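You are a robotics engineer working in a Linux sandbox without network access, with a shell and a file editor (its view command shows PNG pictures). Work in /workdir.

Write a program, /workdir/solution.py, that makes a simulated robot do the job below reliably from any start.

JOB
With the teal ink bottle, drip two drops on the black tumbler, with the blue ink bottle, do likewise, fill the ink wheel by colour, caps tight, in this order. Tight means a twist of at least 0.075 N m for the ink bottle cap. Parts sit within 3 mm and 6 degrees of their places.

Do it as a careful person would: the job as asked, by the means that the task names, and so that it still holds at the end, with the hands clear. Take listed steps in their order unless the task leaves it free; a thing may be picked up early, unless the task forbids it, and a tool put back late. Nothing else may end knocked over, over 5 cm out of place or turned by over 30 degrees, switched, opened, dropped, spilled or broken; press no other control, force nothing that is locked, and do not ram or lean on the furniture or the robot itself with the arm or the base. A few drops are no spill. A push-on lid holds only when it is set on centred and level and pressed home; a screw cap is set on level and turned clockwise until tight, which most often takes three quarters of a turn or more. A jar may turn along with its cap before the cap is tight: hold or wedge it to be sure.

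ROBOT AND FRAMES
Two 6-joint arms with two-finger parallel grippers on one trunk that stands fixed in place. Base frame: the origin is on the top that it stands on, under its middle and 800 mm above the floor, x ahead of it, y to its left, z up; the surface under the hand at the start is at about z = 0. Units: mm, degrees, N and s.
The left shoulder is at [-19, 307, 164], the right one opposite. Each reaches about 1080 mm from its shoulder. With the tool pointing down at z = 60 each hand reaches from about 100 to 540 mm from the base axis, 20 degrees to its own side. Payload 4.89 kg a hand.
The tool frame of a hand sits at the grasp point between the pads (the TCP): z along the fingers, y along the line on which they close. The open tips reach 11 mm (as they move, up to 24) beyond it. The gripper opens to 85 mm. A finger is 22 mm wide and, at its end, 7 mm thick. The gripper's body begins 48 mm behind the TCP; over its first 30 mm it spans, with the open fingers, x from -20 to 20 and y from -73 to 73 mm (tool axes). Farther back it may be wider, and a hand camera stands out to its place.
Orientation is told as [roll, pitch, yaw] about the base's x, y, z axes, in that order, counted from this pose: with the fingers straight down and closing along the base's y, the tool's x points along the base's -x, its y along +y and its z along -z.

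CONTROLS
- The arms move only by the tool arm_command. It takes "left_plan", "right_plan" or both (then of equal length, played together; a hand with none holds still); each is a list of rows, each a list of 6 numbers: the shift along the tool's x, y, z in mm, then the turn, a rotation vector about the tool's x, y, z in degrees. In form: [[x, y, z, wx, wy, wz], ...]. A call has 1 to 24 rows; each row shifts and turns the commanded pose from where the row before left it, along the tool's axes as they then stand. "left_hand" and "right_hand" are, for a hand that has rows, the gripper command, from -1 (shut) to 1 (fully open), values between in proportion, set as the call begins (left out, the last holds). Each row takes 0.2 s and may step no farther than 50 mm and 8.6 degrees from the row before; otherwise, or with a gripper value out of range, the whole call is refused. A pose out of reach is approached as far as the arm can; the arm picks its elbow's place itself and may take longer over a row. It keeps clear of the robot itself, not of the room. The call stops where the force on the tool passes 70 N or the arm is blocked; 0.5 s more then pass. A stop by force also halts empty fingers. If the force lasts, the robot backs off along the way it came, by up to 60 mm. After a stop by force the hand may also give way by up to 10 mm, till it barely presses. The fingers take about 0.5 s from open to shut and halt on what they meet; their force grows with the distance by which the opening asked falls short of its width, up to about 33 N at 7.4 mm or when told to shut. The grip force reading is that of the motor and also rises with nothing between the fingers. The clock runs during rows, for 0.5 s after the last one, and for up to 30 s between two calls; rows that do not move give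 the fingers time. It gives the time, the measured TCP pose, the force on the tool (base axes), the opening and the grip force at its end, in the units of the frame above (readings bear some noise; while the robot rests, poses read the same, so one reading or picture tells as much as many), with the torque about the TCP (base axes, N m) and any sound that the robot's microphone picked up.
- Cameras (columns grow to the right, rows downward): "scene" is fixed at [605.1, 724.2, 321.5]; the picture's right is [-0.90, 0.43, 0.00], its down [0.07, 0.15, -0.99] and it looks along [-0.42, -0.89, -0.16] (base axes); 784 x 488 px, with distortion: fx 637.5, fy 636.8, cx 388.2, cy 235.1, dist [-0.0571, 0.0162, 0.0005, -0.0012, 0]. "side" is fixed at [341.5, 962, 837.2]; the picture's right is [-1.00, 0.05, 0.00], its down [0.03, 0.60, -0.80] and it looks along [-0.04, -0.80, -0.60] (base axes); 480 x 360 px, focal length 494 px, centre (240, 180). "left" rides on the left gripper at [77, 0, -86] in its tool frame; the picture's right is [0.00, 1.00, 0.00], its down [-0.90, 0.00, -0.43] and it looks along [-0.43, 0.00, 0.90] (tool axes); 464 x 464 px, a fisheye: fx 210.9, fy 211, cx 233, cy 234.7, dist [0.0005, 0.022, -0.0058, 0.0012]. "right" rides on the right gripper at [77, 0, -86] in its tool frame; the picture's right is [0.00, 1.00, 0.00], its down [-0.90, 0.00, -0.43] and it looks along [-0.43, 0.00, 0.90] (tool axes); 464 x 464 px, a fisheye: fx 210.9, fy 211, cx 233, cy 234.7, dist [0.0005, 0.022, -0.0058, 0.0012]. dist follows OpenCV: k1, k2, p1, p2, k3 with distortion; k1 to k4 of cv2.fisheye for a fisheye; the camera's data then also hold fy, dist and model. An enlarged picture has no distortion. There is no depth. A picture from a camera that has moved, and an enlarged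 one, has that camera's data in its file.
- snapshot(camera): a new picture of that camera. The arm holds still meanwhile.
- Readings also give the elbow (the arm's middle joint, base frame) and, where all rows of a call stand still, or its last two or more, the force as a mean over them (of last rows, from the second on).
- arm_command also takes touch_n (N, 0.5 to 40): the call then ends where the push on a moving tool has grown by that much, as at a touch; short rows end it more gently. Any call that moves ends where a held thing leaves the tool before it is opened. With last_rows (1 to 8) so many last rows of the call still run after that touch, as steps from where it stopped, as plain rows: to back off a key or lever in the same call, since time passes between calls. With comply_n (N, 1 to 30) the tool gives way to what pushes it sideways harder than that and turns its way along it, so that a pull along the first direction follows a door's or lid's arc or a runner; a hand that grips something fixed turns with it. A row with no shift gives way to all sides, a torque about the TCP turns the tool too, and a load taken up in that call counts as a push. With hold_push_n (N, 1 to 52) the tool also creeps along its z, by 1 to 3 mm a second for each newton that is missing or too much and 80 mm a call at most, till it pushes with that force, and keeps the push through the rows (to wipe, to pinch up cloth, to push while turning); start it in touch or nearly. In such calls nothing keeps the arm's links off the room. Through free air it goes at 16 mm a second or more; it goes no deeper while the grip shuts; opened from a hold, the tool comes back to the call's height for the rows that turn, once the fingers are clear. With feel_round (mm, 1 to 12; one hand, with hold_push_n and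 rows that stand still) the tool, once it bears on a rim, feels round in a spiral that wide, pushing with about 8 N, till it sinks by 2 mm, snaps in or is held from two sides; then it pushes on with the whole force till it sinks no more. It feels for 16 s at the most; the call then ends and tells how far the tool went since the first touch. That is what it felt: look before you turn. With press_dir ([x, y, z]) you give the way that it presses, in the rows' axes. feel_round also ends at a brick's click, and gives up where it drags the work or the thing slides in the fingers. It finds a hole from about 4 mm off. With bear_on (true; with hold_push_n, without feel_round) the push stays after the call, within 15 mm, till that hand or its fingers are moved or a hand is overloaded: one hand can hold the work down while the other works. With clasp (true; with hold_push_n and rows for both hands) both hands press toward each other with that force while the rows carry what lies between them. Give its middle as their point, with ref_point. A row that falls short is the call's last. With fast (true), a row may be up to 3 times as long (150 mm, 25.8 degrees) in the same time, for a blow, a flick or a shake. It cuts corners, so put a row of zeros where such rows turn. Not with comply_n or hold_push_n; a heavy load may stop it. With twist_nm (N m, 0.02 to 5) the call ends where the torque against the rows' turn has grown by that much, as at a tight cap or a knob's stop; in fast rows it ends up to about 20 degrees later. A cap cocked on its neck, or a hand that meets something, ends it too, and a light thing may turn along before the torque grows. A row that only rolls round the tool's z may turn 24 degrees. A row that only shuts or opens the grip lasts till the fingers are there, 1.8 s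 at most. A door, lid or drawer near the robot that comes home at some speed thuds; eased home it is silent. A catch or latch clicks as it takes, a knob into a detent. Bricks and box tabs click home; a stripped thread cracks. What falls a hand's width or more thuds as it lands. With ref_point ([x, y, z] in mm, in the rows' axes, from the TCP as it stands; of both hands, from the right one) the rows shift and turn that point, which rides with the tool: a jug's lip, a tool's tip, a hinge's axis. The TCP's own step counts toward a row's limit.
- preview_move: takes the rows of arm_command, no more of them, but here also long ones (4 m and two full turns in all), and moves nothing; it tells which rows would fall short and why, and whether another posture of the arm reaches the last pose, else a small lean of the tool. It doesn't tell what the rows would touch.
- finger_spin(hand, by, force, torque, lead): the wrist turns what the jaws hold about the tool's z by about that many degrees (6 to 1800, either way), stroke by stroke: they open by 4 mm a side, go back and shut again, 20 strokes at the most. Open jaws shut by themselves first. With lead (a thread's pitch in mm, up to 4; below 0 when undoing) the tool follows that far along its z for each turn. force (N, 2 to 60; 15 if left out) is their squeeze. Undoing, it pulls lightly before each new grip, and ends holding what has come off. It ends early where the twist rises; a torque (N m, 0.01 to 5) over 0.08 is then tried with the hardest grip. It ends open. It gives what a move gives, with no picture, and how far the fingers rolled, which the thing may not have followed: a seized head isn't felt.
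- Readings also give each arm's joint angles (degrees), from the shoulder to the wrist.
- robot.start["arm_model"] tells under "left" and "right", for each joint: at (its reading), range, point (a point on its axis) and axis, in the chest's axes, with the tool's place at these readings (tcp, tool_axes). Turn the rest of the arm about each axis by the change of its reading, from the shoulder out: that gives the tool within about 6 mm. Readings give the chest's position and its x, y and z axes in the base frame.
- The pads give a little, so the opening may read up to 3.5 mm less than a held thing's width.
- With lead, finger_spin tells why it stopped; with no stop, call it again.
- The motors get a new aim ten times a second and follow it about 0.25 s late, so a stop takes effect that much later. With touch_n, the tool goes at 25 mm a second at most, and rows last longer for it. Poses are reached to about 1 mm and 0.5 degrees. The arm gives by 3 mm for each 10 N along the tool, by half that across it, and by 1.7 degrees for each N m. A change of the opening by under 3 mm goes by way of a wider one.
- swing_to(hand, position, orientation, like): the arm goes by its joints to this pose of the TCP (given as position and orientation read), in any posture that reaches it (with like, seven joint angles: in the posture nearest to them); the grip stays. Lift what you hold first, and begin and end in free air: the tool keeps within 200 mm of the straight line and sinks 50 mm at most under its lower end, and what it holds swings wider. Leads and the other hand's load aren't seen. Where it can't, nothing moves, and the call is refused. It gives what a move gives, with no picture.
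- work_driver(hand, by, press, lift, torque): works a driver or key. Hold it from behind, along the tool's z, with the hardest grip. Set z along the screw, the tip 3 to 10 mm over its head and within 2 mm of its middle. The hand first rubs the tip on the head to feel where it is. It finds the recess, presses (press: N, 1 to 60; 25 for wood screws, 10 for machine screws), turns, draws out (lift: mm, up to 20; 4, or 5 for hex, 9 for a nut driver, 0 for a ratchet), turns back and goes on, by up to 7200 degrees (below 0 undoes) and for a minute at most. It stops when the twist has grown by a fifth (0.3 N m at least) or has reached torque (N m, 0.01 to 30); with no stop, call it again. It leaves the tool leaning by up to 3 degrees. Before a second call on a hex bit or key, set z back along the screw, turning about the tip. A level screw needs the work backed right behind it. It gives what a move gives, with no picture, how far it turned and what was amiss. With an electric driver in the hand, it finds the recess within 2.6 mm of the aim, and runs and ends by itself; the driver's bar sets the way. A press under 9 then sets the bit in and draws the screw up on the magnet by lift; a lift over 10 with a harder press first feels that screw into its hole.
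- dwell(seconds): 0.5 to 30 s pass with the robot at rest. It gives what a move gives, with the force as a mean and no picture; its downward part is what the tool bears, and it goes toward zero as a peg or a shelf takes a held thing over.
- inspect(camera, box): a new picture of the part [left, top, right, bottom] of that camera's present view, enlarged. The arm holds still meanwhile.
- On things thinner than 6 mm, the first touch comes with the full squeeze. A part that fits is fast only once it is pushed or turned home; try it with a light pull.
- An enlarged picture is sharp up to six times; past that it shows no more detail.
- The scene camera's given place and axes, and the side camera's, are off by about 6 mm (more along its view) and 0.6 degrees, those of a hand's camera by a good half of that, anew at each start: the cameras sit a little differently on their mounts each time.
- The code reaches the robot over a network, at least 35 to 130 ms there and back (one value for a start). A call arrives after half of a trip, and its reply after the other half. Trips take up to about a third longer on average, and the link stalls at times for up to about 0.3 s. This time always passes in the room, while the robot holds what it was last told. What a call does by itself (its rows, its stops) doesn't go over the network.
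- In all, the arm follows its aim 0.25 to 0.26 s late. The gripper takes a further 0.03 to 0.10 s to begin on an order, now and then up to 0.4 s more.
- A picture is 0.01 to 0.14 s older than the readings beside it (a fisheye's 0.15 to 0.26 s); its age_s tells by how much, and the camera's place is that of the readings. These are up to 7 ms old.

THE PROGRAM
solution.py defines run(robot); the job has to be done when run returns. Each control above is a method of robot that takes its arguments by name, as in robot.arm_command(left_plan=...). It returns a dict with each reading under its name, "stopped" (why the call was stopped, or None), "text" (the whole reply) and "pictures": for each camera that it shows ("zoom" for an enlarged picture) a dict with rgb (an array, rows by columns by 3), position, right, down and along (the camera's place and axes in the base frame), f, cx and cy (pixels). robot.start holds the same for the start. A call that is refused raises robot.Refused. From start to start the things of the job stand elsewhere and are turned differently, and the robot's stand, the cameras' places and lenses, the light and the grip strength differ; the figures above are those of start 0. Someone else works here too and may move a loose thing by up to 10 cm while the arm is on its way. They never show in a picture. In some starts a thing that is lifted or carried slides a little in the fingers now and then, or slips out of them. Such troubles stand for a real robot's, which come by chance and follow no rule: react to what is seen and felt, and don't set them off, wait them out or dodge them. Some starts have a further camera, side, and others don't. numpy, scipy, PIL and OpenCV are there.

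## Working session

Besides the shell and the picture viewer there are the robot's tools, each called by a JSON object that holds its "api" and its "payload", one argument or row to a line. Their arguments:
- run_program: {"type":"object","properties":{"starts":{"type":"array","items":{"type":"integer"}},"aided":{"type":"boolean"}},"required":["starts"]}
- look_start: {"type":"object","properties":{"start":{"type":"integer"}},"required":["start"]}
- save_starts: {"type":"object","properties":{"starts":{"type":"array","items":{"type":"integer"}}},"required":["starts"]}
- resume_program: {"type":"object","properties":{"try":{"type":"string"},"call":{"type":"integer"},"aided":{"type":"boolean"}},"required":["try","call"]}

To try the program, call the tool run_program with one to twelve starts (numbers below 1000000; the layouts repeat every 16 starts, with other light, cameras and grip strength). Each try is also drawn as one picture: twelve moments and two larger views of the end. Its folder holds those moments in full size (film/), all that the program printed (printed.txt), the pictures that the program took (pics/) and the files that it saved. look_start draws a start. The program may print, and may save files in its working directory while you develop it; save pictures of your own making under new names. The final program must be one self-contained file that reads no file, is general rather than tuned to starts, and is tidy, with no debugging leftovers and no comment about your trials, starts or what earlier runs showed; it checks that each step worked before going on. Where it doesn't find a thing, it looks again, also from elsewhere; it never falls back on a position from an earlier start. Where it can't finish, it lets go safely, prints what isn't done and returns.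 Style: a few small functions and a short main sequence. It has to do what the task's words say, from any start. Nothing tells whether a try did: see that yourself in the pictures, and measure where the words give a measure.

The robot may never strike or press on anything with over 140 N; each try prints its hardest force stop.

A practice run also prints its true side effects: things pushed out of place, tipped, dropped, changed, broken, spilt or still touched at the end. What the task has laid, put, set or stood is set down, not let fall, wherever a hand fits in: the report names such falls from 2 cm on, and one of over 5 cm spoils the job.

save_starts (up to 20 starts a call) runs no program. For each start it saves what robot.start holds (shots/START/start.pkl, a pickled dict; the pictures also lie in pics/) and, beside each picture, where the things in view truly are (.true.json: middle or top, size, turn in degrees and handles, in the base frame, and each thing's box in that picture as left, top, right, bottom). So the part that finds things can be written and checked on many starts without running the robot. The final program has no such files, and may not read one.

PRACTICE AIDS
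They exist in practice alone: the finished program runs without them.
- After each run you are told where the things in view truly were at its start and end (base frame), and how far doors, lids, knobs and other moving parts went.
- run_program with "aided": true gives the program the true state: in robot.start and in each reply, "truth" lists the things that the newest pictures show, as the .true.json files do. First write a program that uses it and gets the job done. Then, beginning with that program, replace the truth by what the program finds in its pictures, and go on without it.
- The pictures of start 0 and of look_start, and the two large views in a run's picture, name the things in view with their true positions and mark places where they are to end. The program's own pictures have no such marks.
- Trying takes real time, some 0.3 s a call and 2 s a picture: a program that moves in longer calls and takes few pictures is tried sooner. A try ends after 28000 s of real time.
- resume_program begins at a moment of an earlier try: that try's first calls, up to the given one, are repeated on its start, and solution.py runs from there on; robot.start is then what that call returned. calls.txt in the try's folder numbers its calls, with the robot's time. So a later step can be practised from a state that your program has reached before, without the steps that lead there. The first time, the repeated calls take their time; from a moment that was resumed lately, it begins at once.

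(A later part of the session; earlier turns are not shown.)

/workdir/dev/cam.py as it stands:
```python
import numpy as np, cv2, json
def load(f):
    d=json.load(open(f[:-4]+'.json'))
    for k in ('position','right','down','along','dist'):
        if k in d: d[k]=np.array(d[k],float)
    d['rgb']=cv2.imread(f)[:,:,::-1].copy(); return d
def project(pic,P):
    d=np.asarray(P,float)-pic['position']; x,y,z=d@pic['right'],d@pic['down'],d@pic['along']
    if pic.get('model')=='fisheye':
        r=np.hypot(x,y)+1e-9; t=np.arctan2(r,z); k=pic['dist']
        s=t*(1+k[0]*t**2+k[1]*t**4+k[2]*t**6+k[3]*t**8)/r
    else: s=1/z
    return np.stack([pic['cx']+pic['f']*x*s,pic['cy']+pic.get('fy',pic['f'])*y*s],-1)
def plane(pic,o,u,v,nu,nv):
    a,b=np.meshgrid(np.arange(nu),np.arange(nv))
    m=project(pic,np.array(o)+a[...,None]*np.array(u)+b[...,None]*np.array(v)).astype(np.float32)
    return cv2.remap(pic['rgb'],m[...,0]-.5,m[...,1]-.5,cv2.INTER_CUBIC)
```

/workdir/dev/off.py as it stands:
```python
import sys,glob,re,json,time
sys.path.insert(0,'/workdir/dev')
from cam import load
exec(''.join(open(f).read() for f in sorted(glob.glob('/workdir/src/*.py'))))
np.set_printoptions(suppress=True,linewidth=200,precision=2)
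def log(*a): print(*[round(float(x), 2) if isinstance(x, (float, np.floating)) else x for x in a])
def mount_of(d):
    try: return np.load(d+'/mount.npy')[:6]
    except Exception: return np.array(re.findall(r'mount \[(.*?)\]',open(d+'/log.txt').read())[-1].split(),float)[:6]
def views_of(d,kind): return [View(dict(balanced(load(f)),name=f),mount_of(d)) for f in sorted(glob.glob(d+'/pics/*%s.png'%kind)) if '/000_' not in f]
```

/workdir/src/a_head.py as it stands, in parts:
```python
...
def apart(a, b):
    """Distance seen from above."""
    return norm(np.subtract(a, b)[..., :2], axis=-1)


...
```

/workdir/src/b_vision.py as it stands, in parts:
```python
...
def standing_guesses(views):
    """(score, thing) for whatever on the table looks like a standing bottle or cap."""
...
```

```bash
cd /workdir && for r in 007 008 009 010 011; do echo == $r; cut -c1-210 runs/${r}_start2/printed.txt | tail -28; done
```

```text
== 007
left t 22.3 aim [375. -56.  48.] at [375.0, -55.6, 48.1] [-0.2, 70.5, -0.2] F [-0.3, 0.5, 0.3] M [0.02, 0.02, -0.02] w 45.1 g 0.0 q [30.5, 52.2, 0.0, 68.9, 53.5, 61.4, 11.1]  {"left joints allow a turn about th
left t 23.5 aim [335. -56.  32.] at [334.9, -55.8, 30.6] [-0.2, 70.4, -0.2] F [0.2, 0.4, -1.0] M [-0.02, 0.0, 0.04] w 45.1 g 0.1 q [32.3, 49.9, 0.0, 76.6, 59.4, 59.8, 11.9]  {"left joints allow a turn about the
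left t 24.6 aim [335. -56.  32.] at [335.0, -55.8, 30.6] [-0.2, 70.4, -0.2] F [0.5, 0.2, -0.7] M [0.02, 0.03, -0.02] w 30.4 g 0.1 q [32.3, 49.9, 0.0, 76.6, 59.4, 59.8, 11.9]  {"left joints allow a turn about th
left t 25.6 aim [335. -56.  32.] at [334.8, -55.7, 31.5] [-0.2, 70.4, -0.2] F [0.1, 0.5, -0.3] M [-0.03, -0.05, 0.01] w 27.8 g 1.2 q [32.3, 49.9, 0.0, 76.6, 59.3, 59.8, 11.9]  {"left joints allow a turn about t
left t 26.7 aim [335. -56.  32.] at [334.8, -55.7, 31.4] [-0.2, 70.4, -0.2] F [0.0, -0.4, -0.2] M [0.0, 0.02, -0.05] w 27.8 g 19.0 q [32.3, 49.9, 0.0, 76.6, 59.3, 59.8, 11.9]  {"left joints allow a turn about t
left t 29.6 aim [340. 110. 225.] at [340.8, 111.0, 224.8] [151.7, 89.5, 151.8] F [0.4, 0.1, -1.5] M [-0.01, -0.02, 0.02] w 27.8 g 19.8 q [17.8, 35.7, 0.0, 82.6, 27.9, 72.1, 0.1]  {"left joints allow a turn abou
[{'name': 'teal ink bottle', 'centre': [341.0, 111.0, 238.0], 'size': [29.0, 29.0, 86.0], 'yaw': -139.0, 'tilt': 20, 'foot_top_z': [190.0, 285.0]}] [{'name': 'black tumbler', 'centre': [350.0, 135.0, 96.0], 'si
left t 34.4 aim [335. 110. 225.] at [336.0, 109.0, 224.4] [-114.5, -76.7, -66.2] F [-0.3, -0.3, 0.2] M [-0.01, -0.02, 0.03] w 27.8 g 19.0 q [18.2, 37.8, 0.0, 82.7, 24.7, 72.0, -169.6]  {"left joints allow a tur
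Traceback (most recent call last):
  File "solution.py", line 94, in run
    r=b.zoom('left',tip,25); print(r['time_s'])
                                   ~^^^^^^^^^^
KeyError: 'time_s'
== 008
left t 22.3 aim [375. -56.  48.] at [375.0, -55.6, 48.1] [-0.2, 70.5, -0.2] F [-0.3, 0.5, 0.3] M [0.02, 0.02, -0.02] w 45.1 g 0.0 q [30.5, 52.2, 0.0, 68.9, 53.5, 61.4, 11.1]  {"left joints allow a turn about th
left t 23.5 aim [335. -56.  32.] at [334.8, -56.3, 31.7] [-0.3, 70.4, -0.3] F [0.4, 0.2, -0.8] M [-0.02, 0.0, 0.02] w 45.1 g 0.1 q [32.3, 49.9, 0.0, 76.6, 59.3, 59.8, 11.9]  {"left joints allow a turn about the
left t 24.6 aim [335. -56.  32.] at [334.8, -56.1, 31.2] [-0.2, 70.3, -0.2] F [0.1, -0.2, 0.2] M [0.01, 0.01, 0.02] w 30.6 g 0.0 q [32.3, 49.9, 0.0, 76.6, 59.4, 59.8, 11.9]  {"left joints allow a turn about the
left t 25.6 aim [335. -56.  32.] at [334.8, -56.0, 31.2] [-0.2, 70.3, -0.2] F [0.1, 0.6, -0.2] M [-0.03, -0.05, 0.01] w 27.8 g 3.8 q [32.3, 49.9, 0.0, 76.6, 59.4, 59.8, 11.9]  {"left joints allow a turn about t
left t 28.3 aim [340. 110. 225.] at [342.1, 109.5, 224.8] [123.6, 89.9, 123.7] F [0.0, -0.4, -0.4] M [0.0, 0.0, -0.02] w 27.8 g 4.1 q [17.9, 35.7, 0.0, 82.3, 28.0, 72.0, 0.1]  {"left joints allow a turn about t
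[{'name': 'teal ink bottle', 'centre': [342.0, 110.0, 238.0], 'size': [29.0, 29.0, 86.0], 'yaw': -139.0, 'tilt': 20, 'foot_top_z': [190.0, 285.0]}] [{'name': 'black tumbler', 'centre': [350.0, 135.0, 96.0], 'si
left t 33.2 aim [335. 110. 225.] at [335.9, 109.4, 224.4] [-114.5, -76.7, -66.1] F [0.5, 0.1, -1.6] M [-0.01, -0.01, 0.03] w 27.8 g 4.7 q [18.2, 37.8, 0.0, 82.8, 24.8, 71.9, -169.6]  {"left joints allow a turn 
left t 34.8 aim None at [335.9, 109.2, 224.6] [-113.8, -76.6, -66.9] F [0.3, -0.3, -0.5] M [-0.02, -0.01, 0.01] w 27.8 g 3.8 q [18.2, 37.7, 0.0, 82.7, 24.8, 71.9, -169.5]  {}
left t 36.4 aim None at [335.9, 109.2, 224.6] [-113.8, -76.6, -66.9] F [0.7, 0.1, 0.2] M [0.0, -0.02, 0.03] w 27.8 g 4.6 q [18.2, 37.7, 0.0, 82.7, 24.8, 71.9, -169.5]  {}
left t 38.0 aim None at [335.9, 109.2, 224.6] [-113.8, -76.6, -66.9] F [0.4, 0.4, -0.4] M [-0.02, 0.0, 0.01] w 27.8 g 3.8 q [18.2, 37.7, 0.0, 82.7, 24.8, 71.9, -169.5]  {}
left t 39.6 aim None at [335.9, 109.2, 224.6] [-113.8, -76.6, -66.9] F [1.1, 0.1, 0.0] M [0.02, -0.01, 0.01] w 27.8 g 4.2 q [18.2, 37.7, 0.0, 82.7, 24.8, 71.9, -169.5]  {}
[{'name': 'teal ink bottle', 'centre': [335.0, 112.0, 212.0], 'size': [29.0, 29.0, 86.0], 'yaw': 138.0, 'tilt': 162, 'foot_top_z': [166.0, 258.0]}] [{'name': 'black tumbler', 'centre': [350.0, 135.0, 96.0], 'si
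== 009
right_elbow: [-90.4, -677.6, 467.1]
left joints allow a turn about the tool's z of: [0.0, -340.0]
chest position: [0.1, 0.0, 164.1]
chest axes: [[1.0, 0.0, 0.0], [0.0, 1.0, 0.0], [0.0, 0.0, 1.0]]
left t 39.8 aim [361. 110. 220.] at [361.1, 110.3, 220.4] [-113.6, -76.6, -67.1] F [0.1, -0.2, 0.2] M [0.01, 0.01, 0.02] w 26.6 g 0.0 q [17.4, 40.6, 0.0, 78.3, 23.3, 72.8, -169.4]  {"left joints allow a turn ab
time_s: 39.8
left_position: [361.1, 110.3, 220.4]
left_orientation: [-113.6, -76.6, -67.1]
left_force: [0.1, -0.2, 0.2]
left_mean force: [0.15, 0.22, -0.2]
left_moment: [0.01, 0.01, 0.02]
left_width: 26.6
left_grip_force: 0.0
left_joint angles: [17.4, 40.6, 0.0, 78.3, 23.3, 72.8, -169.4]
left_elbow: [325.8, 329.4, 485.0]
right_position: [-73.4, -382.9, 577.7]
right_orientation: [0.1, 0.0, 59.8]
right_force: [-0.8, 0.8, -0.2]
right_mean force: [-0.26, 0.18, 0.25]
right_moment: [-0.03, 0.0, 0.02]
right_width: 85.3
right_grip_force: 0.0
right_joint angles: [61.0, -44.9, 0.0, 70.2, 25.3, 89.9, 1.2]
right_elbow: [-90.4, -677.6, 467.1]
left joints allow a turn about the tool's z of: [0.0, -340.0]
chest position: [0.1, 0.0, 164.1]
chest axes: [[1.0, 0.0, 0.0], [0.0, 1.0, 0.0], [0.0, 0.0, 1.0]]
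[{'name': 'teal ink bottle', 'centre': [245.0, 114.0, 14.0], 'size': [29.0, 29.0, 86.0], 'yaw': 114.0, 'tilt': 91, 'foot_top_z': [-2.0, 30.0]}] [{'name': 'black tumbler', 'centre': [350.0, 135.0, 96.0], 'size':
== 010
left t 34.2 aim [361.  50. 220.] at [360.7, 50.5, 220.4] [-113.2, -76.7, -67.6] F [-0.6, 0.3, 0.0] M [0.02, 0.02, -0.02] w 27.9 g 3.9 q [22.6, 44.6, 0.0, 70.8, 19.8, 67.8, -169.9]  {"left joints allow a turn ab
left t 37.6 aim [361. 190. 220.] at [361.2, 190.0, 220.4] [-113.7, -76.6, -67.0] F [0.2, 0.4, -1.0] M [-0.02, -0.01, 0.04] w 27.9 g 24.2 q [9.9, 36.3, 0.0, 85.9, 26.8, 80.3, -168.6]  {"left joints allow a turn 
left t 41.1 aim [361.  50. 220.] at [361.4, 50.1, 220.3] [-113.7, -76.6, -67.1] F [0.1, -0.2, 0.0] M [0.02, 0.03, -0.02] w 27.9 g 24.0 q [22.6, 44.7, 0.0, 70.7, 19.7, 67.7, -169.9]  {"left joints allow a turn a
left t 44.6 aim [361. 190. 220.] at [361.1, 190.7, 220.0] [-113.8, -76.6, -67.0] F [-1.1, 0.1, 0.3] M [-0.01, 0.01, 0.01] w 27.9 g 38.5 q [9.8, 36.3, 0.0, 86.1, 26.9, 80.3, -168.6]  {"left joints allow a turn a
left t 48.0 aim [361.  50. 220.] at [360.7, 49.8, 220.2] [-113.7, -76.6, -67.1] F [0.3, 0.0, -0.3] M [-0.03, -0.01, 0.03] w 27.9 g 38.3 q [22.6, 44.7, 0.0, 70.7, 19.7, 67.7, -169.9]  {"left joints allow a turn 
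left t 51.4 aim [361. 190. 220.] at [361.1, 190.4, 220.1] [-114.1, -76.5, -66.6] F [-0.5, 0.4, -1.4] M [0.02, -0.01, -0.03] w 27.9 g 15.3 q [9.9, 36.3, 0.0, 86.0, 26.8, 80.3, -168.6]  {"left joints allow a turn
left t 54.9 aim [361.  50. 220.] at [361.6, 49.7, 219.6] [-114.2, -76.5, -66.6] F [1.1, 0.1, -0.6] M [-0.02, 0.01, 0.02] w 27.9 g 37.8 q [22.6, 44.9, 0.0, 70.6, 19.6, 67.7, -169.9]  {"left joints allow a turn a
== 011
left t 24.6 aim [335. -56.  32.] at [334.8, -56.0, 31.2] [-0.2, 70.3, -0.2] F [0.2, -0.1, 0.2] M [0.01, 0.01, 0.02] w 28.2 g 14.9 q [32.3, 49.9, 0.0, 76.6, 59.4, 59.8, 11.9]  {}
left t 27.2 aim [368.  80. 245.] at [369.2, 79.8, 244.9] [125.3, 89.8, 125.1] F [-1.1, -1.6, 0.3] M [-0.03, -0.03, -0.02] w 28.2 g 15.0 q [19.8, 39.6, 0.0, 72.4, 21.9, 70.4, 0.1]  {}
left t 31.9 aim [372.  80. 245.] at [373.6, 78.5, 244.1] [-91.0, -75.0, -89.3] F [-0.5, 0.1, 0.4] M [-0.05, -0.02, 0.0] w 28.2 g 15.0 q [19.8, 40.3, 0.0, 71.3, 21.4, 70.5, -165.1]  {}
1 0.9 28.2 15.2
2 0.8 28.2 19.7
3 0.8 28.2 19.6
4 0.9 28.2 19.2
5 0.8 28.2 19.4
6 1.3 28.2 23.0
7 0.8 28.2 23.6
8 0.9 28.2 23.4
9 0.8 28.2 22.9
10 1.3 28.2 30.7
```

```bash
cd /workdir && tail -25 runs/011_start2/solution.py; tail -32 runs/017_start2/solution.py; cut -c1-250 runs/017_start2/printed.txt | tail -40; python3 - <<'E'
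import json,glob,collections
c=collections.Counter()
for f in glob.glob('/workdir/shots/*/pics/*.true.json'):
    for t in json.load(open(f))['things']:
        if t['name']=='ink bottle cap': c[tuple(t['foot_top_z'])]+=1
print(c)
E
```

```text
        else: pic=CAMS[cam]
        d=np.array(p)-pic['position']; x,y,z=d@pic['right'],d@pic['down'],d@pic['along']
        if pic.get('model')=='fisheye':
            r=np.hypot(x,y); th=np.arctan2(r,z); x,y=x/r*th,y/r*th
        else: x,y=x/z,y/z
        u,v=pic['cx']+pic['f']*x,pic['cy']+pic['f']*y; h=half/np.linalg.norm(d)*pic['f']
        return s.r.inspect(camera=cam,box=[int(u-h),int(v-h),int(u+h),int(v+h)])
CAMS={}
MODEL= {'left': {'at': [34.92, 28.71, 0.0, 61.97, 90.68, 90.0, 34.91], 'range': [[-170.0, 170.0], [-95.0, 112.0], [0.0, 0.0], [2.0, 164.0], [-66.0, 273.0], [-170.0, 170.0], [-175.0, 175.0]], 'point': [[60.0, 420.0, 0.0], [-19.0, 306.8, 0.0], [-19.0, 306.8, 0.0], [223.4, 297.4, 372.8], [544.8, 73.0, 368.2], [472.1, -31.1, 368.2], [554.1, -88.4, 268.2]], 'axis': [[0.0, 0.0, -1.0], [0.5724, 0.82, 0.0], [0.0, 0.0, 0.0], [0.5724, 0.82, 0.0], [-0.5724, -0.82, 0.0], [0.82, -0.5724, 0.0], [0.0, 0.0001, 1.0]], 'slides': [False, False, False, False, False, False, False], 'tcp': [554.1, -88.4, 126.1], 'tool_axes': [[-1.0, 0.0002, 0.0], [0.0002, 1.0, -0.0001], [0.0, -0.0001, -1.0]]}, 'right': {'at': [-30.26, -18.49, 0.0, 105.3, 86.83, 89.98, -30.22], 'range': [[-170.0, 170.0], [-95.0, 112.0], [0.0, 0.0], [2.0, 164.0], [-66.0, 273.0], [-170.0, 170.0], [-175.0, 175.0]], 'point': [[60.0, -420.0, 0.0], [129.5, -300.8, 0.0], [129.5, -300.8, 0.0], [-52.9, -346.0, 403.1], [285.2, -543.2, 424.9], [349.1, -433.5, 424.9], [435.6, -483.9, 325.0]], 'axis': [[0.0, 0.0, 1.0], [0.5039, 0.8638, 0.0], [0.0, 0.0, 0.0], [0.5039, 0.8638, 0.0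], [-0.5039, -0.8638, 0.0], [-0.8638, 0.5039, -0.0004], [0.0005, 0.0002, -1.0]], 'slides': [False, False, False, False, False, False, False], 'tcp': [435.7, -483.9, 182.9], 'tool_axes': [[-1.0, 0.0007, -0.0005], [0.0007, 1.0, 0.0002], [0.0005, 0.0002, -1.0]]}}
def aim(az,tilt,roll=0):
    return rot(Z,az)@rot([0,1,0],-tilt)@rpy([0,0,180])@rot(Z,roll)
CAMS.update( {'scene': {'position': [131.4, 983.9, 626.1], 'right': [-0.9975, -0.0712, 0.0], 'down': [-0.0289, 0.4052, -0.9138], 'along': [0.065, -0.9115, -0.4062], 'f': 637.5, 'cx': 388.2, 'cy': 235.1, 'fy': 636.8, 'dist': [-0.0571, 0.0162, 0.0005, -0.0012, 0.0], 'model': 'radial', 'age_s': 0.049}, 'side': {'position': [627.6, -294.3, 834.3], 'right': [0.3822, 0.9241, 0.0], 'down': [0.7847, -0.3245, -0.5281], 'along': [-0.488, 0.2018, -0.8492], 'f': 488.3, 'cx': 240.0, 'cy': 180.0, 'age_s': 0.043}} )
import time
def run(robot):
    b=Bot(robot)
    b.move('left',[375,-56,48],aim(180,70),quiet=True)
    b.move('left',[335,-56,32],aim(180,70),step=15,quiet=True)
    b.grip('left',24.3,hold=2)
    b.path('left',[([330,-55,150],aim(180,70)),([368,80,245],aim(180,90))],step=30)
    b.path('left',[([368,80,245],aim(180,90,80)),([372,80,245],aim(180,90,165))])
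    for k in range(11):
        if k:
            t=b.last['time_s'];r=b.grip('left',24.3-0.3*k,quiet=True); print(k,round(r['time_s']-t,1),r['left_width'],r['left_grip_force'])
        b.zoom('left',[355,92,133],30)
    robot.snapshot(camera='left')
        s.path(h,poses)
    def truth(s,name,r=None):
        return [t for t in (r or s.last)['truth'] if t['name'].startswith(name)]
    def zoom(s,cam,p,half,pic=None):
        if cam in ('left','right'):
            c,R=s.pose(cam)
            pic=dict(position=c+R@[77,0,-86],right=R@[0,1,0],down=R@[-.903,0,-.43],along=R@[-.43,0,.903],f=210.9,cx=233,cy=234.7,model='fisheye')
        else: pic=CAMS[cam]
        d=np.array(p)-pic['position']; x,y,z=d@pic['right'],d@pic['down'],d@pic['along']
        if pic.get('model')=='fisheye':
            r=np.hypot(x,y); th=np.arctan2(r,z); x,y=x/r*th,y/r*th
        else: x,y=x/z,y/z
        u,v=pic['cx']+pic['f']*x,pic['cy']+pic['f']*y; h=half/np.linalg.norm(d)*pic['f']
        return s.r.inspect(camera=cam,box=[max(0,int(u-h)),max(0,int(v-h)),int(u+h),int(v+h)])
CAMS={}
MODEL= {'left': {'at': [34.92, 28.71, 0.0, 61.97, 90.68, 90.0, 34.91], 'range': [[-170.0, 170.0], [-95.0, 112.0], [0.0, 0.0], [2.0, 164.0], [-66.0, 273.0], [-170.0, 170.0], [-175.0, 175.0]], 'point': [[60.0, 420.0, 0.0], [-19.0, 306.8, 0.0], [-19.0, 306.8, 0.0], [223.4, 297.4, 372.8], [544.8, 73.0, 368.2], [472.1, -31.1, 368.2], [554.1, -88.4, 268.2]], 'axis': [[0.0, 0.0, -1.0], [0.5724, 0.82, 0.0], [0.0, 0.0, 0.0], [0.5724, 0.82, 0.0], [-0.5724, -0.82, 0.0], [0.82, -0.5724, 0.0], [0.0, 0.0001, 1.0]], 'slides': [False, False, False, False, False, False, False], 'tcp': [554.1, -88.4, 126.1], 'tool_axes': [[-1.0, 0.0002, 0.0], [0.0002, 1.0, -0.0001], [0.0, -0.0001, -1.0]]}, 'right': {'at': [-30.26, -18.49, 0.0, 105.3,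 86.83, 89.98, -30.22], 'range': [[-170.0, 170.0], [-95.0, 112.0], [0.0, 0.0], [2.0, 164.0], [-66.0, 273.0], [-170.0, 170.0], [-175.0, 175.0]], 'point': [[60.0, -420.0, 0.0], [129.5, -300.8, 0.0], [129.5, -300.8, 0.0], [-52.9, -346.0, 403.1], [285.2, -543.2, 424.9], [349.1, -433.5, 424.9], [435.6, -483.9, 325.0]], 'axis': [[0.0, 0.0, 1.0], [0.5039, 0.8638, 0.0], [0.0, 0.0, 0.0], [0.5039, 0.8638, 0.0], [-0.5039, -0.8638, 0.0], [-0.8638, 0.5039, -0.0004], [0.0005, 0.0002, -1.0]], 'slides': [False, False, False, False, False, False, False], 'tcp': [435.7, -483.9, 182.9], 'tool_axes': [[-1.0, 0.0007, -0.0005], [0.0007, 1.0, 0.0002], [0.0005, 0.0002, -1.0]]}}
def aim(az,tilt,roll=0):
    return rot(Z,az)@rot([0,1,0],-tilt)@rpy([0,0,180])@rot(Z,roll)
CAMS.update( {'scene': {'position': [131.4, 983.9, 626.1], 'right': [-0.9975, -0.0712, 0.0], 'down': [-0.0289, 0.4052, -0.9138], 'along': [0.065, -0.9115, -0.4062], 'f': 637.5, 'cx': 388.2, 'cy': 235.1, 'fy': 636.8, 'dist': [-0.0571, 0.0162, 0.0005, -0.0012, 0.0], 'model': 'radial', 'age_s': 0.049}, 'side': {'position': [627.6, -294.3, 834.3], 'right': [0.3822, 0.9241, 0.0], 'down': [0.7847, -0.3245, -0.5281], 'along': [-0.488, 0.2018, -0.8492], 'f': 488.3, 'cx': 240.0, 'cy': 180.0, 'age_s': 0.043}} )
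def tr(b,r):
    T=[t for t in r['truth'] if t['name'].startswith(('teal','ink bottle cap')) and t['centre'][0]>320 and t['centre'][1]>-260]
    print('    ',[(t['centre'],t['yaw'],t['tilt']) for t in T], (T[1]['yaw']-T[0]['yaw'])%360 if len(T)>1 else '')
def run(robot):
    b=Bot(robot)
    p,R=b.pose('left')
    b.move('left',p,R,width=32,hold=2,quiet=True)
    b.last=robot.arm_command(left_plan=[[0,0,0,0,0,-20]]*15); b.cmd['left']=b.pose('left')
    b.move('left',[330.7,-56.1,82],rpy([0,0,110]),quiet=True)
    b.grip('left',0)
    for i in range(9):
        b.last=robot.arm_command(left_plan=[[0]*6]*(4 if i==0 else 0)+[[0,0,0,0,0,5]]*7,hold_push_n=30,twist_nm=0.12,bear_on=True); b.show('left')
        tr(b,b.zoom('side',[330,-56,70],50))
left t 54.5 aim [330.7 -56.1  82. ] at [331.0, -56.8, 82.6] [0.0, 0.2, 110.0] F [0.3, 0.3, -0.8] M [0.02, 0.0, 0.0] w 21.4 g 39.1 q7 156.2  {}
left t 57.3 aim None at [331.4, -57.9, 76.7] [-0.2, 0.2, 75.2] F [-2.7, 0.8, 27.9] M [0.1, 0.13, -0.01] w 20.8 g 40.1 q7 121.5  {}
     [([332.0, -55.0, 43.0], 136.0, 0), ([332.0, -55.0, 74.0], -32.0, 0)] 192.0
left t 59.3 aim None at [331.4, -57.6, 74.2] [0.0, 0.2, 40.0] F [-5.5, 3.2, 30.3] M [0.2, 0.19, 0.0] w 20.8 g 39.5 q7 86.2  {}
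     [([333.0, -56.0, 43.0], 133.0, 1), ([334.0, -56.0, 73.0], -67.0, 1)] 160.0
left t 62.1 aim None at [331.9, -57.3, 73.9] [0.1, -0.1, 5.1] F [-1.9, 4.5, 30.3] M [0.21, 0.06, 0.04] w 20.8 g 39.7 q7 51.4  {}
     [([335.0, -57.0, 43.0], 129.0, 1), ([335.0, -57.0, 73.0], -102.0, 1)] 129.0
left t 65.5 aim None at [333.5, -58.1, 74.2] [-0.4, -0.6, -22.9] F [0.2, -0.3, 4.6] M [0.0, 0.01, 0.01] w 20.8 g 39.8 q7 23.2 STOP stopped in row 7 (left hand): the torque grew by the amount asked; the commanded pose is now the measured one {}
     [([336.0, -59.0, 43.0], 116.0, 0), ([336.0, -59.0, 73.0], -130.0, 0)] 114.0
left t 67.1 aim None at [335.1, -59.8, 74.1] [-0.3, -1.0, -38.3] F [1.0, -1.6, 4.3] M [-0.03, -0.04, 0.02] w 20.8 g 40.1 q7 7.8 STOP stopped in row 4 (left hand): the torque grew by the amount asked; the commanded pose is now the measured one {}
     [([338.0, -62.0, 43.0], 102.0, 1), ([337.0, -62.0, 73.0], -146.0, 1)] 112.0
left t 68.9 aim None at [336.0, -62.0, 73.9] [-0.1, -1.4, -55.4] F [0.4, -0.4, 4.7] M [0.0, 0.0, 0.02] w 20.8 g 39.7 q7 -9.3 STOP stopped in row 4 (left hand): the torque grew by the amount asked; the commanded pose is now the measured one {}
     [([338.0, -65.0, 43.0], 85.0, 1), ([338.0, -65.0, 73.0], -163.0, 1)] 112.0
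left t 71.2 aim None at [337.4, -64.5, 74.0] [0.2, -1.7, -76.2] F [0.1, -0.1, 6.5] M [0.0, 0.0, 0.01] w 20.8 g 40.1 q7 -30.2 STOP stopped in row 5 (left hand): the torque grew by the amount asked; the commanded pose is now the measured one {}
     [([338.0, -68.0, 43.0], 65.0, 1), ([338.0, -68.0, 73.0], 176.0, 1)] 111.0
left t 73.0 aim None at [338.1, -65.9, 74.0] [0.7, -2.1, -93.6] F [-0.1, 0.4, 5.6] M [-0.01, 0.01, 0.01] w 20.8 g 40.1 q7 -47.6 STOP stopped in row 4 (left hand): the torque grew by the amount asked; the commanded pose is now the measured one {}
     [([338.0, -70.0, 43.0], 47.0, 1), ([338.0, -69.0, 73.0], 159.0, 1)] 112.0
left t 74.5 aim None at [338.7, -68.3, 73.9] [1.1, -2.2, -108.1] F [0.2, -1.7, 6.5] M [-0.03, 0.04, 0.0] w 20.8 g 39.3 q7 -62.2 STOP stopped in row 4 (left hand): the torque grew by the amount asked; the commanded pose is now the measured one {}
     [([338.0, -72.0, 43.0], 33.0, 1), ([338.0, -71.0, 73.0], 144.0, 1)] 111.0
Counter({(56.0, 90.0): 292, (0.0, 34.0): 224})
```

```bash
cd /workdir && cat > /tmp/o1.py <<'E'
exec(open('/workdir/dev/off.py').read())
for d in ['runs/018_start12','runs/020_start28','runs/020_start17','runs/018_start16']:
    views=views_of(d,'left')[:6]
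    t0=time.time()
    G=sorted(standing_guesses(views),key=lambda g:-(g[0]-.12*(g[1].shape=='cap')))
    keep=[]
    print(d,len(views),[v.eye.round() for v in views])
    for s,t in G:
        if all(apart(t.foot,k.foot)>22 for _,k in keep) and len(keep)<24: keep.append((s,t)); log(s,t.shape,t.foot)
    print(time.time()-t0)
E
python3 /tmp/o1.py
```

```text
runs/018_start12 6 [array([305., 102., 380.]), array([ 256., -100.,  349.]), array([ 257., -299.,  349.]), array([ 406., -299.,  350.]), array([407., -99., 350.]), array([405., 101., 379.])]
0.73 capped [ 275.  -197.5    0. ]
0.72 capped [ 290.   -263.75    0.  ]
0.71 capped [ 208.75 -315.      0.  ]
0.68 capped [ 297.5  -141.25    0.  ]
0.8 cap [ 167.5  -171.25    0.  ]
0.78 cap [ 157.5 -227.5    0. ]
0.64 open [ 216.25 -200.      0.  ]
0.6 capped [ 232.5  -141.25    0.  ]
0.54 capped [ 345.  -322.5    0. ]
0.53 open [ 206.25 -253.75    0.  ]
0.54 cap [ 260.   -401.25    0.  ]
0.5 cap [ 347.5 -450.     0. ]
0.4 cap [ 203.75 -397.5     0.  ]
0.28 open [ 347.5 -350.     0. ]
0.27 open [ 518.75 -142.5     0.  ]
0.27 open [ 376.25 -241.25    0.  ]
0.26 open [ 297.5  -116.25    0.  ]
0.26 capped [ 186.25 -158.75    0.  ]
0.25 capped [ 467.5 -217.5    0. ]
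0.36 cap [ 391.25 -396.25    0.  ]
0.24 capped [373.75  92.5    0.  ]
0.23 open [ 303.75 -526.25    0.  ]
0.23 open [ 357.5 -420.     0. ]
0.23 open [ 413.75 -135.      0.  ]
2.936826705932617
runs/020_start28 6 [array([219., 118., 346.]), array([ 182., -109.,  314.]), array([ 192., -368.,  316.]), array([ 450., -318.,  317.]), array([449., -98., 315.]), array([449., 121., 349.])]
0.71 capped [ 207.5  -316.25    0.  ]
0.67 capped [ 290. -265.    0.]
0.64 capped [ 273.75 -200.      0.  ]
0.75 cap [ 166.25 -172.5     0.  ]
0.58 capped [ 345.   -323.75    0.  ]
0.58 capped [ 295.   -141.25    0.  ]
0.55 open [ 213.75 -201.25    0.  ]
0.66 cap [ 156.25 -228.75    0.  ]
0.51 capped [ 231.25 -141.25    0.  ]
0.5 open [ 205.   -253.75    0.  ]
0.5 cap [ 347.5  -448.75    0.  ]
0.47 cap [ 257.5  -408.75    0.  ]
0.28 capped [ 517.5  -136.25    0.  ]
0.28 open [ 373.75 -160.      0.  ]
0.28 open [ 473.75 -403.75    0.  ]
0.27 capped [ 517.5  -231.25    0.  ]
0.26 open [ 445. -150.    0.]
0.26 open [ 466.25 -175.      0.  ]
0.25 open [ 210.   -276.25    0.  ]
0.37 cap [ 201.25 -400.      0.  ]
0.25 open [ 391.25 -397.5     0.  ]
0.25 capped [ 492.5 -502.5    0. ]
0.24 capped [ 182.5  -518.75    0.  ]
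0.36 cap [ 562.5  -416.25    0.  ]
3.28806734085083
runs/020_start17 6 [array([221., 118., 345.]), array([ 181., -115.,  317.]), array([ 194., -373.,  318.]), array([ 450., -313.,  319.]), array([447., -96., 319.]), array([453., 123., 347.])]
0.72 capped [ 235.   -316.25    0.  ]
0.72 capped [ 347.5 -312.5    0. ]
0.8 cap [ 166.25 -211.25    0.  ]
0.67 capped [ 300.  -397.5    0. ]
0.67 capped [ 290.   -211.25    0.  ]
0.65 capped [ 422.5  -336.25    0.  ]
0.62 capped [ 307.5  -138.75    0.  ]
0.59 open [ 226.25 -185.      0.  ]
0.69 cap [ 173.75 -163.75    0.  ]
0.55 capped [ 192.5 -117.5    0. ]
0.55 capped [ 162.5 -322.5    0. ]
0.5 open [ 211.25 -240.      0.  ]
0.51 cap [ 348.75 -447.5     0.  ]
0.32 open [ 473.75 -398.75    0.  ]
0.3 open [ 375. -160.    0.]
0.3 capped [ 518.75 -231.25    0.  ]
0.42 cap [ 558.75 -406.25    0.  ]
0.29 open [ 522.5 -155.     0. ]
0.27 capped [ 403.75 -143.75    0.  ]
0.39 cap [ 387.5  -396.25    0.  ]
0.26 open [ 378.75 -253.75    0.  ]
0.26 open [ 467.5 -175.     0. ]
0.25 open [ 520.   -128.75    0.  ]
0.25 open [ 307.5 -522.5    0. ]
3.240422010421753
runs/018_start16 6 [array([304., 100., 384.]), array([ 255., -102.,  354.]), array([ 258., -303.,  356.]), array([ 402., -298.,  353.]), array([399., -97., 354.]), array([403., 103., 384.])]
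0.78 capped [ 273.75 -161.25    0.  ]
0.75 capped [ 207.5  -363.75    0.  ]
0.75 open [ 210. -150.    0.]
0.73 capped [ 382.5  -276.25    0.  ]
0.73 capped [ 268.75 -223.75    0.  ]
0.71 capped [246.25 -93.75   0.  ]
0.7 capped [ 205.   -266.25    0.  ]
0.67 open [ 208.75 -207.5     0.  ]
0.78 cap [ 160.  -182.5    0. ]
0.66 capped [ 300. -345.    0.]
0.61 capped [177.5 -62.5   0. ]
0.72 cap [ 161.25 -120.      0.  ]
0.52 cap [ 345.   -401.25    0.  ]
0.37 open [ 402.5 -525.     0. ]
0.45 cap [ 215.   -338.75    0.  ]
0.43 cap [ 181.25 -510.      0.  ]
0.29 open [ 388.75 -342.5     0.  ]
0.29 capped [511.25 -96.25   0.  ]
0.29 open [ 467.5  -168.75    0.  ]
0.29 capped [ 361.25 -112.5     0.  ]
0.28 capped [402.5 -92.5   0. ]
0.28 capped [371.25 157.5    0.  ]
0.28 capped [ 180.  -167.5    0. ]
0.27 open [ 300. -480.    0.]
2.87135648727417
```

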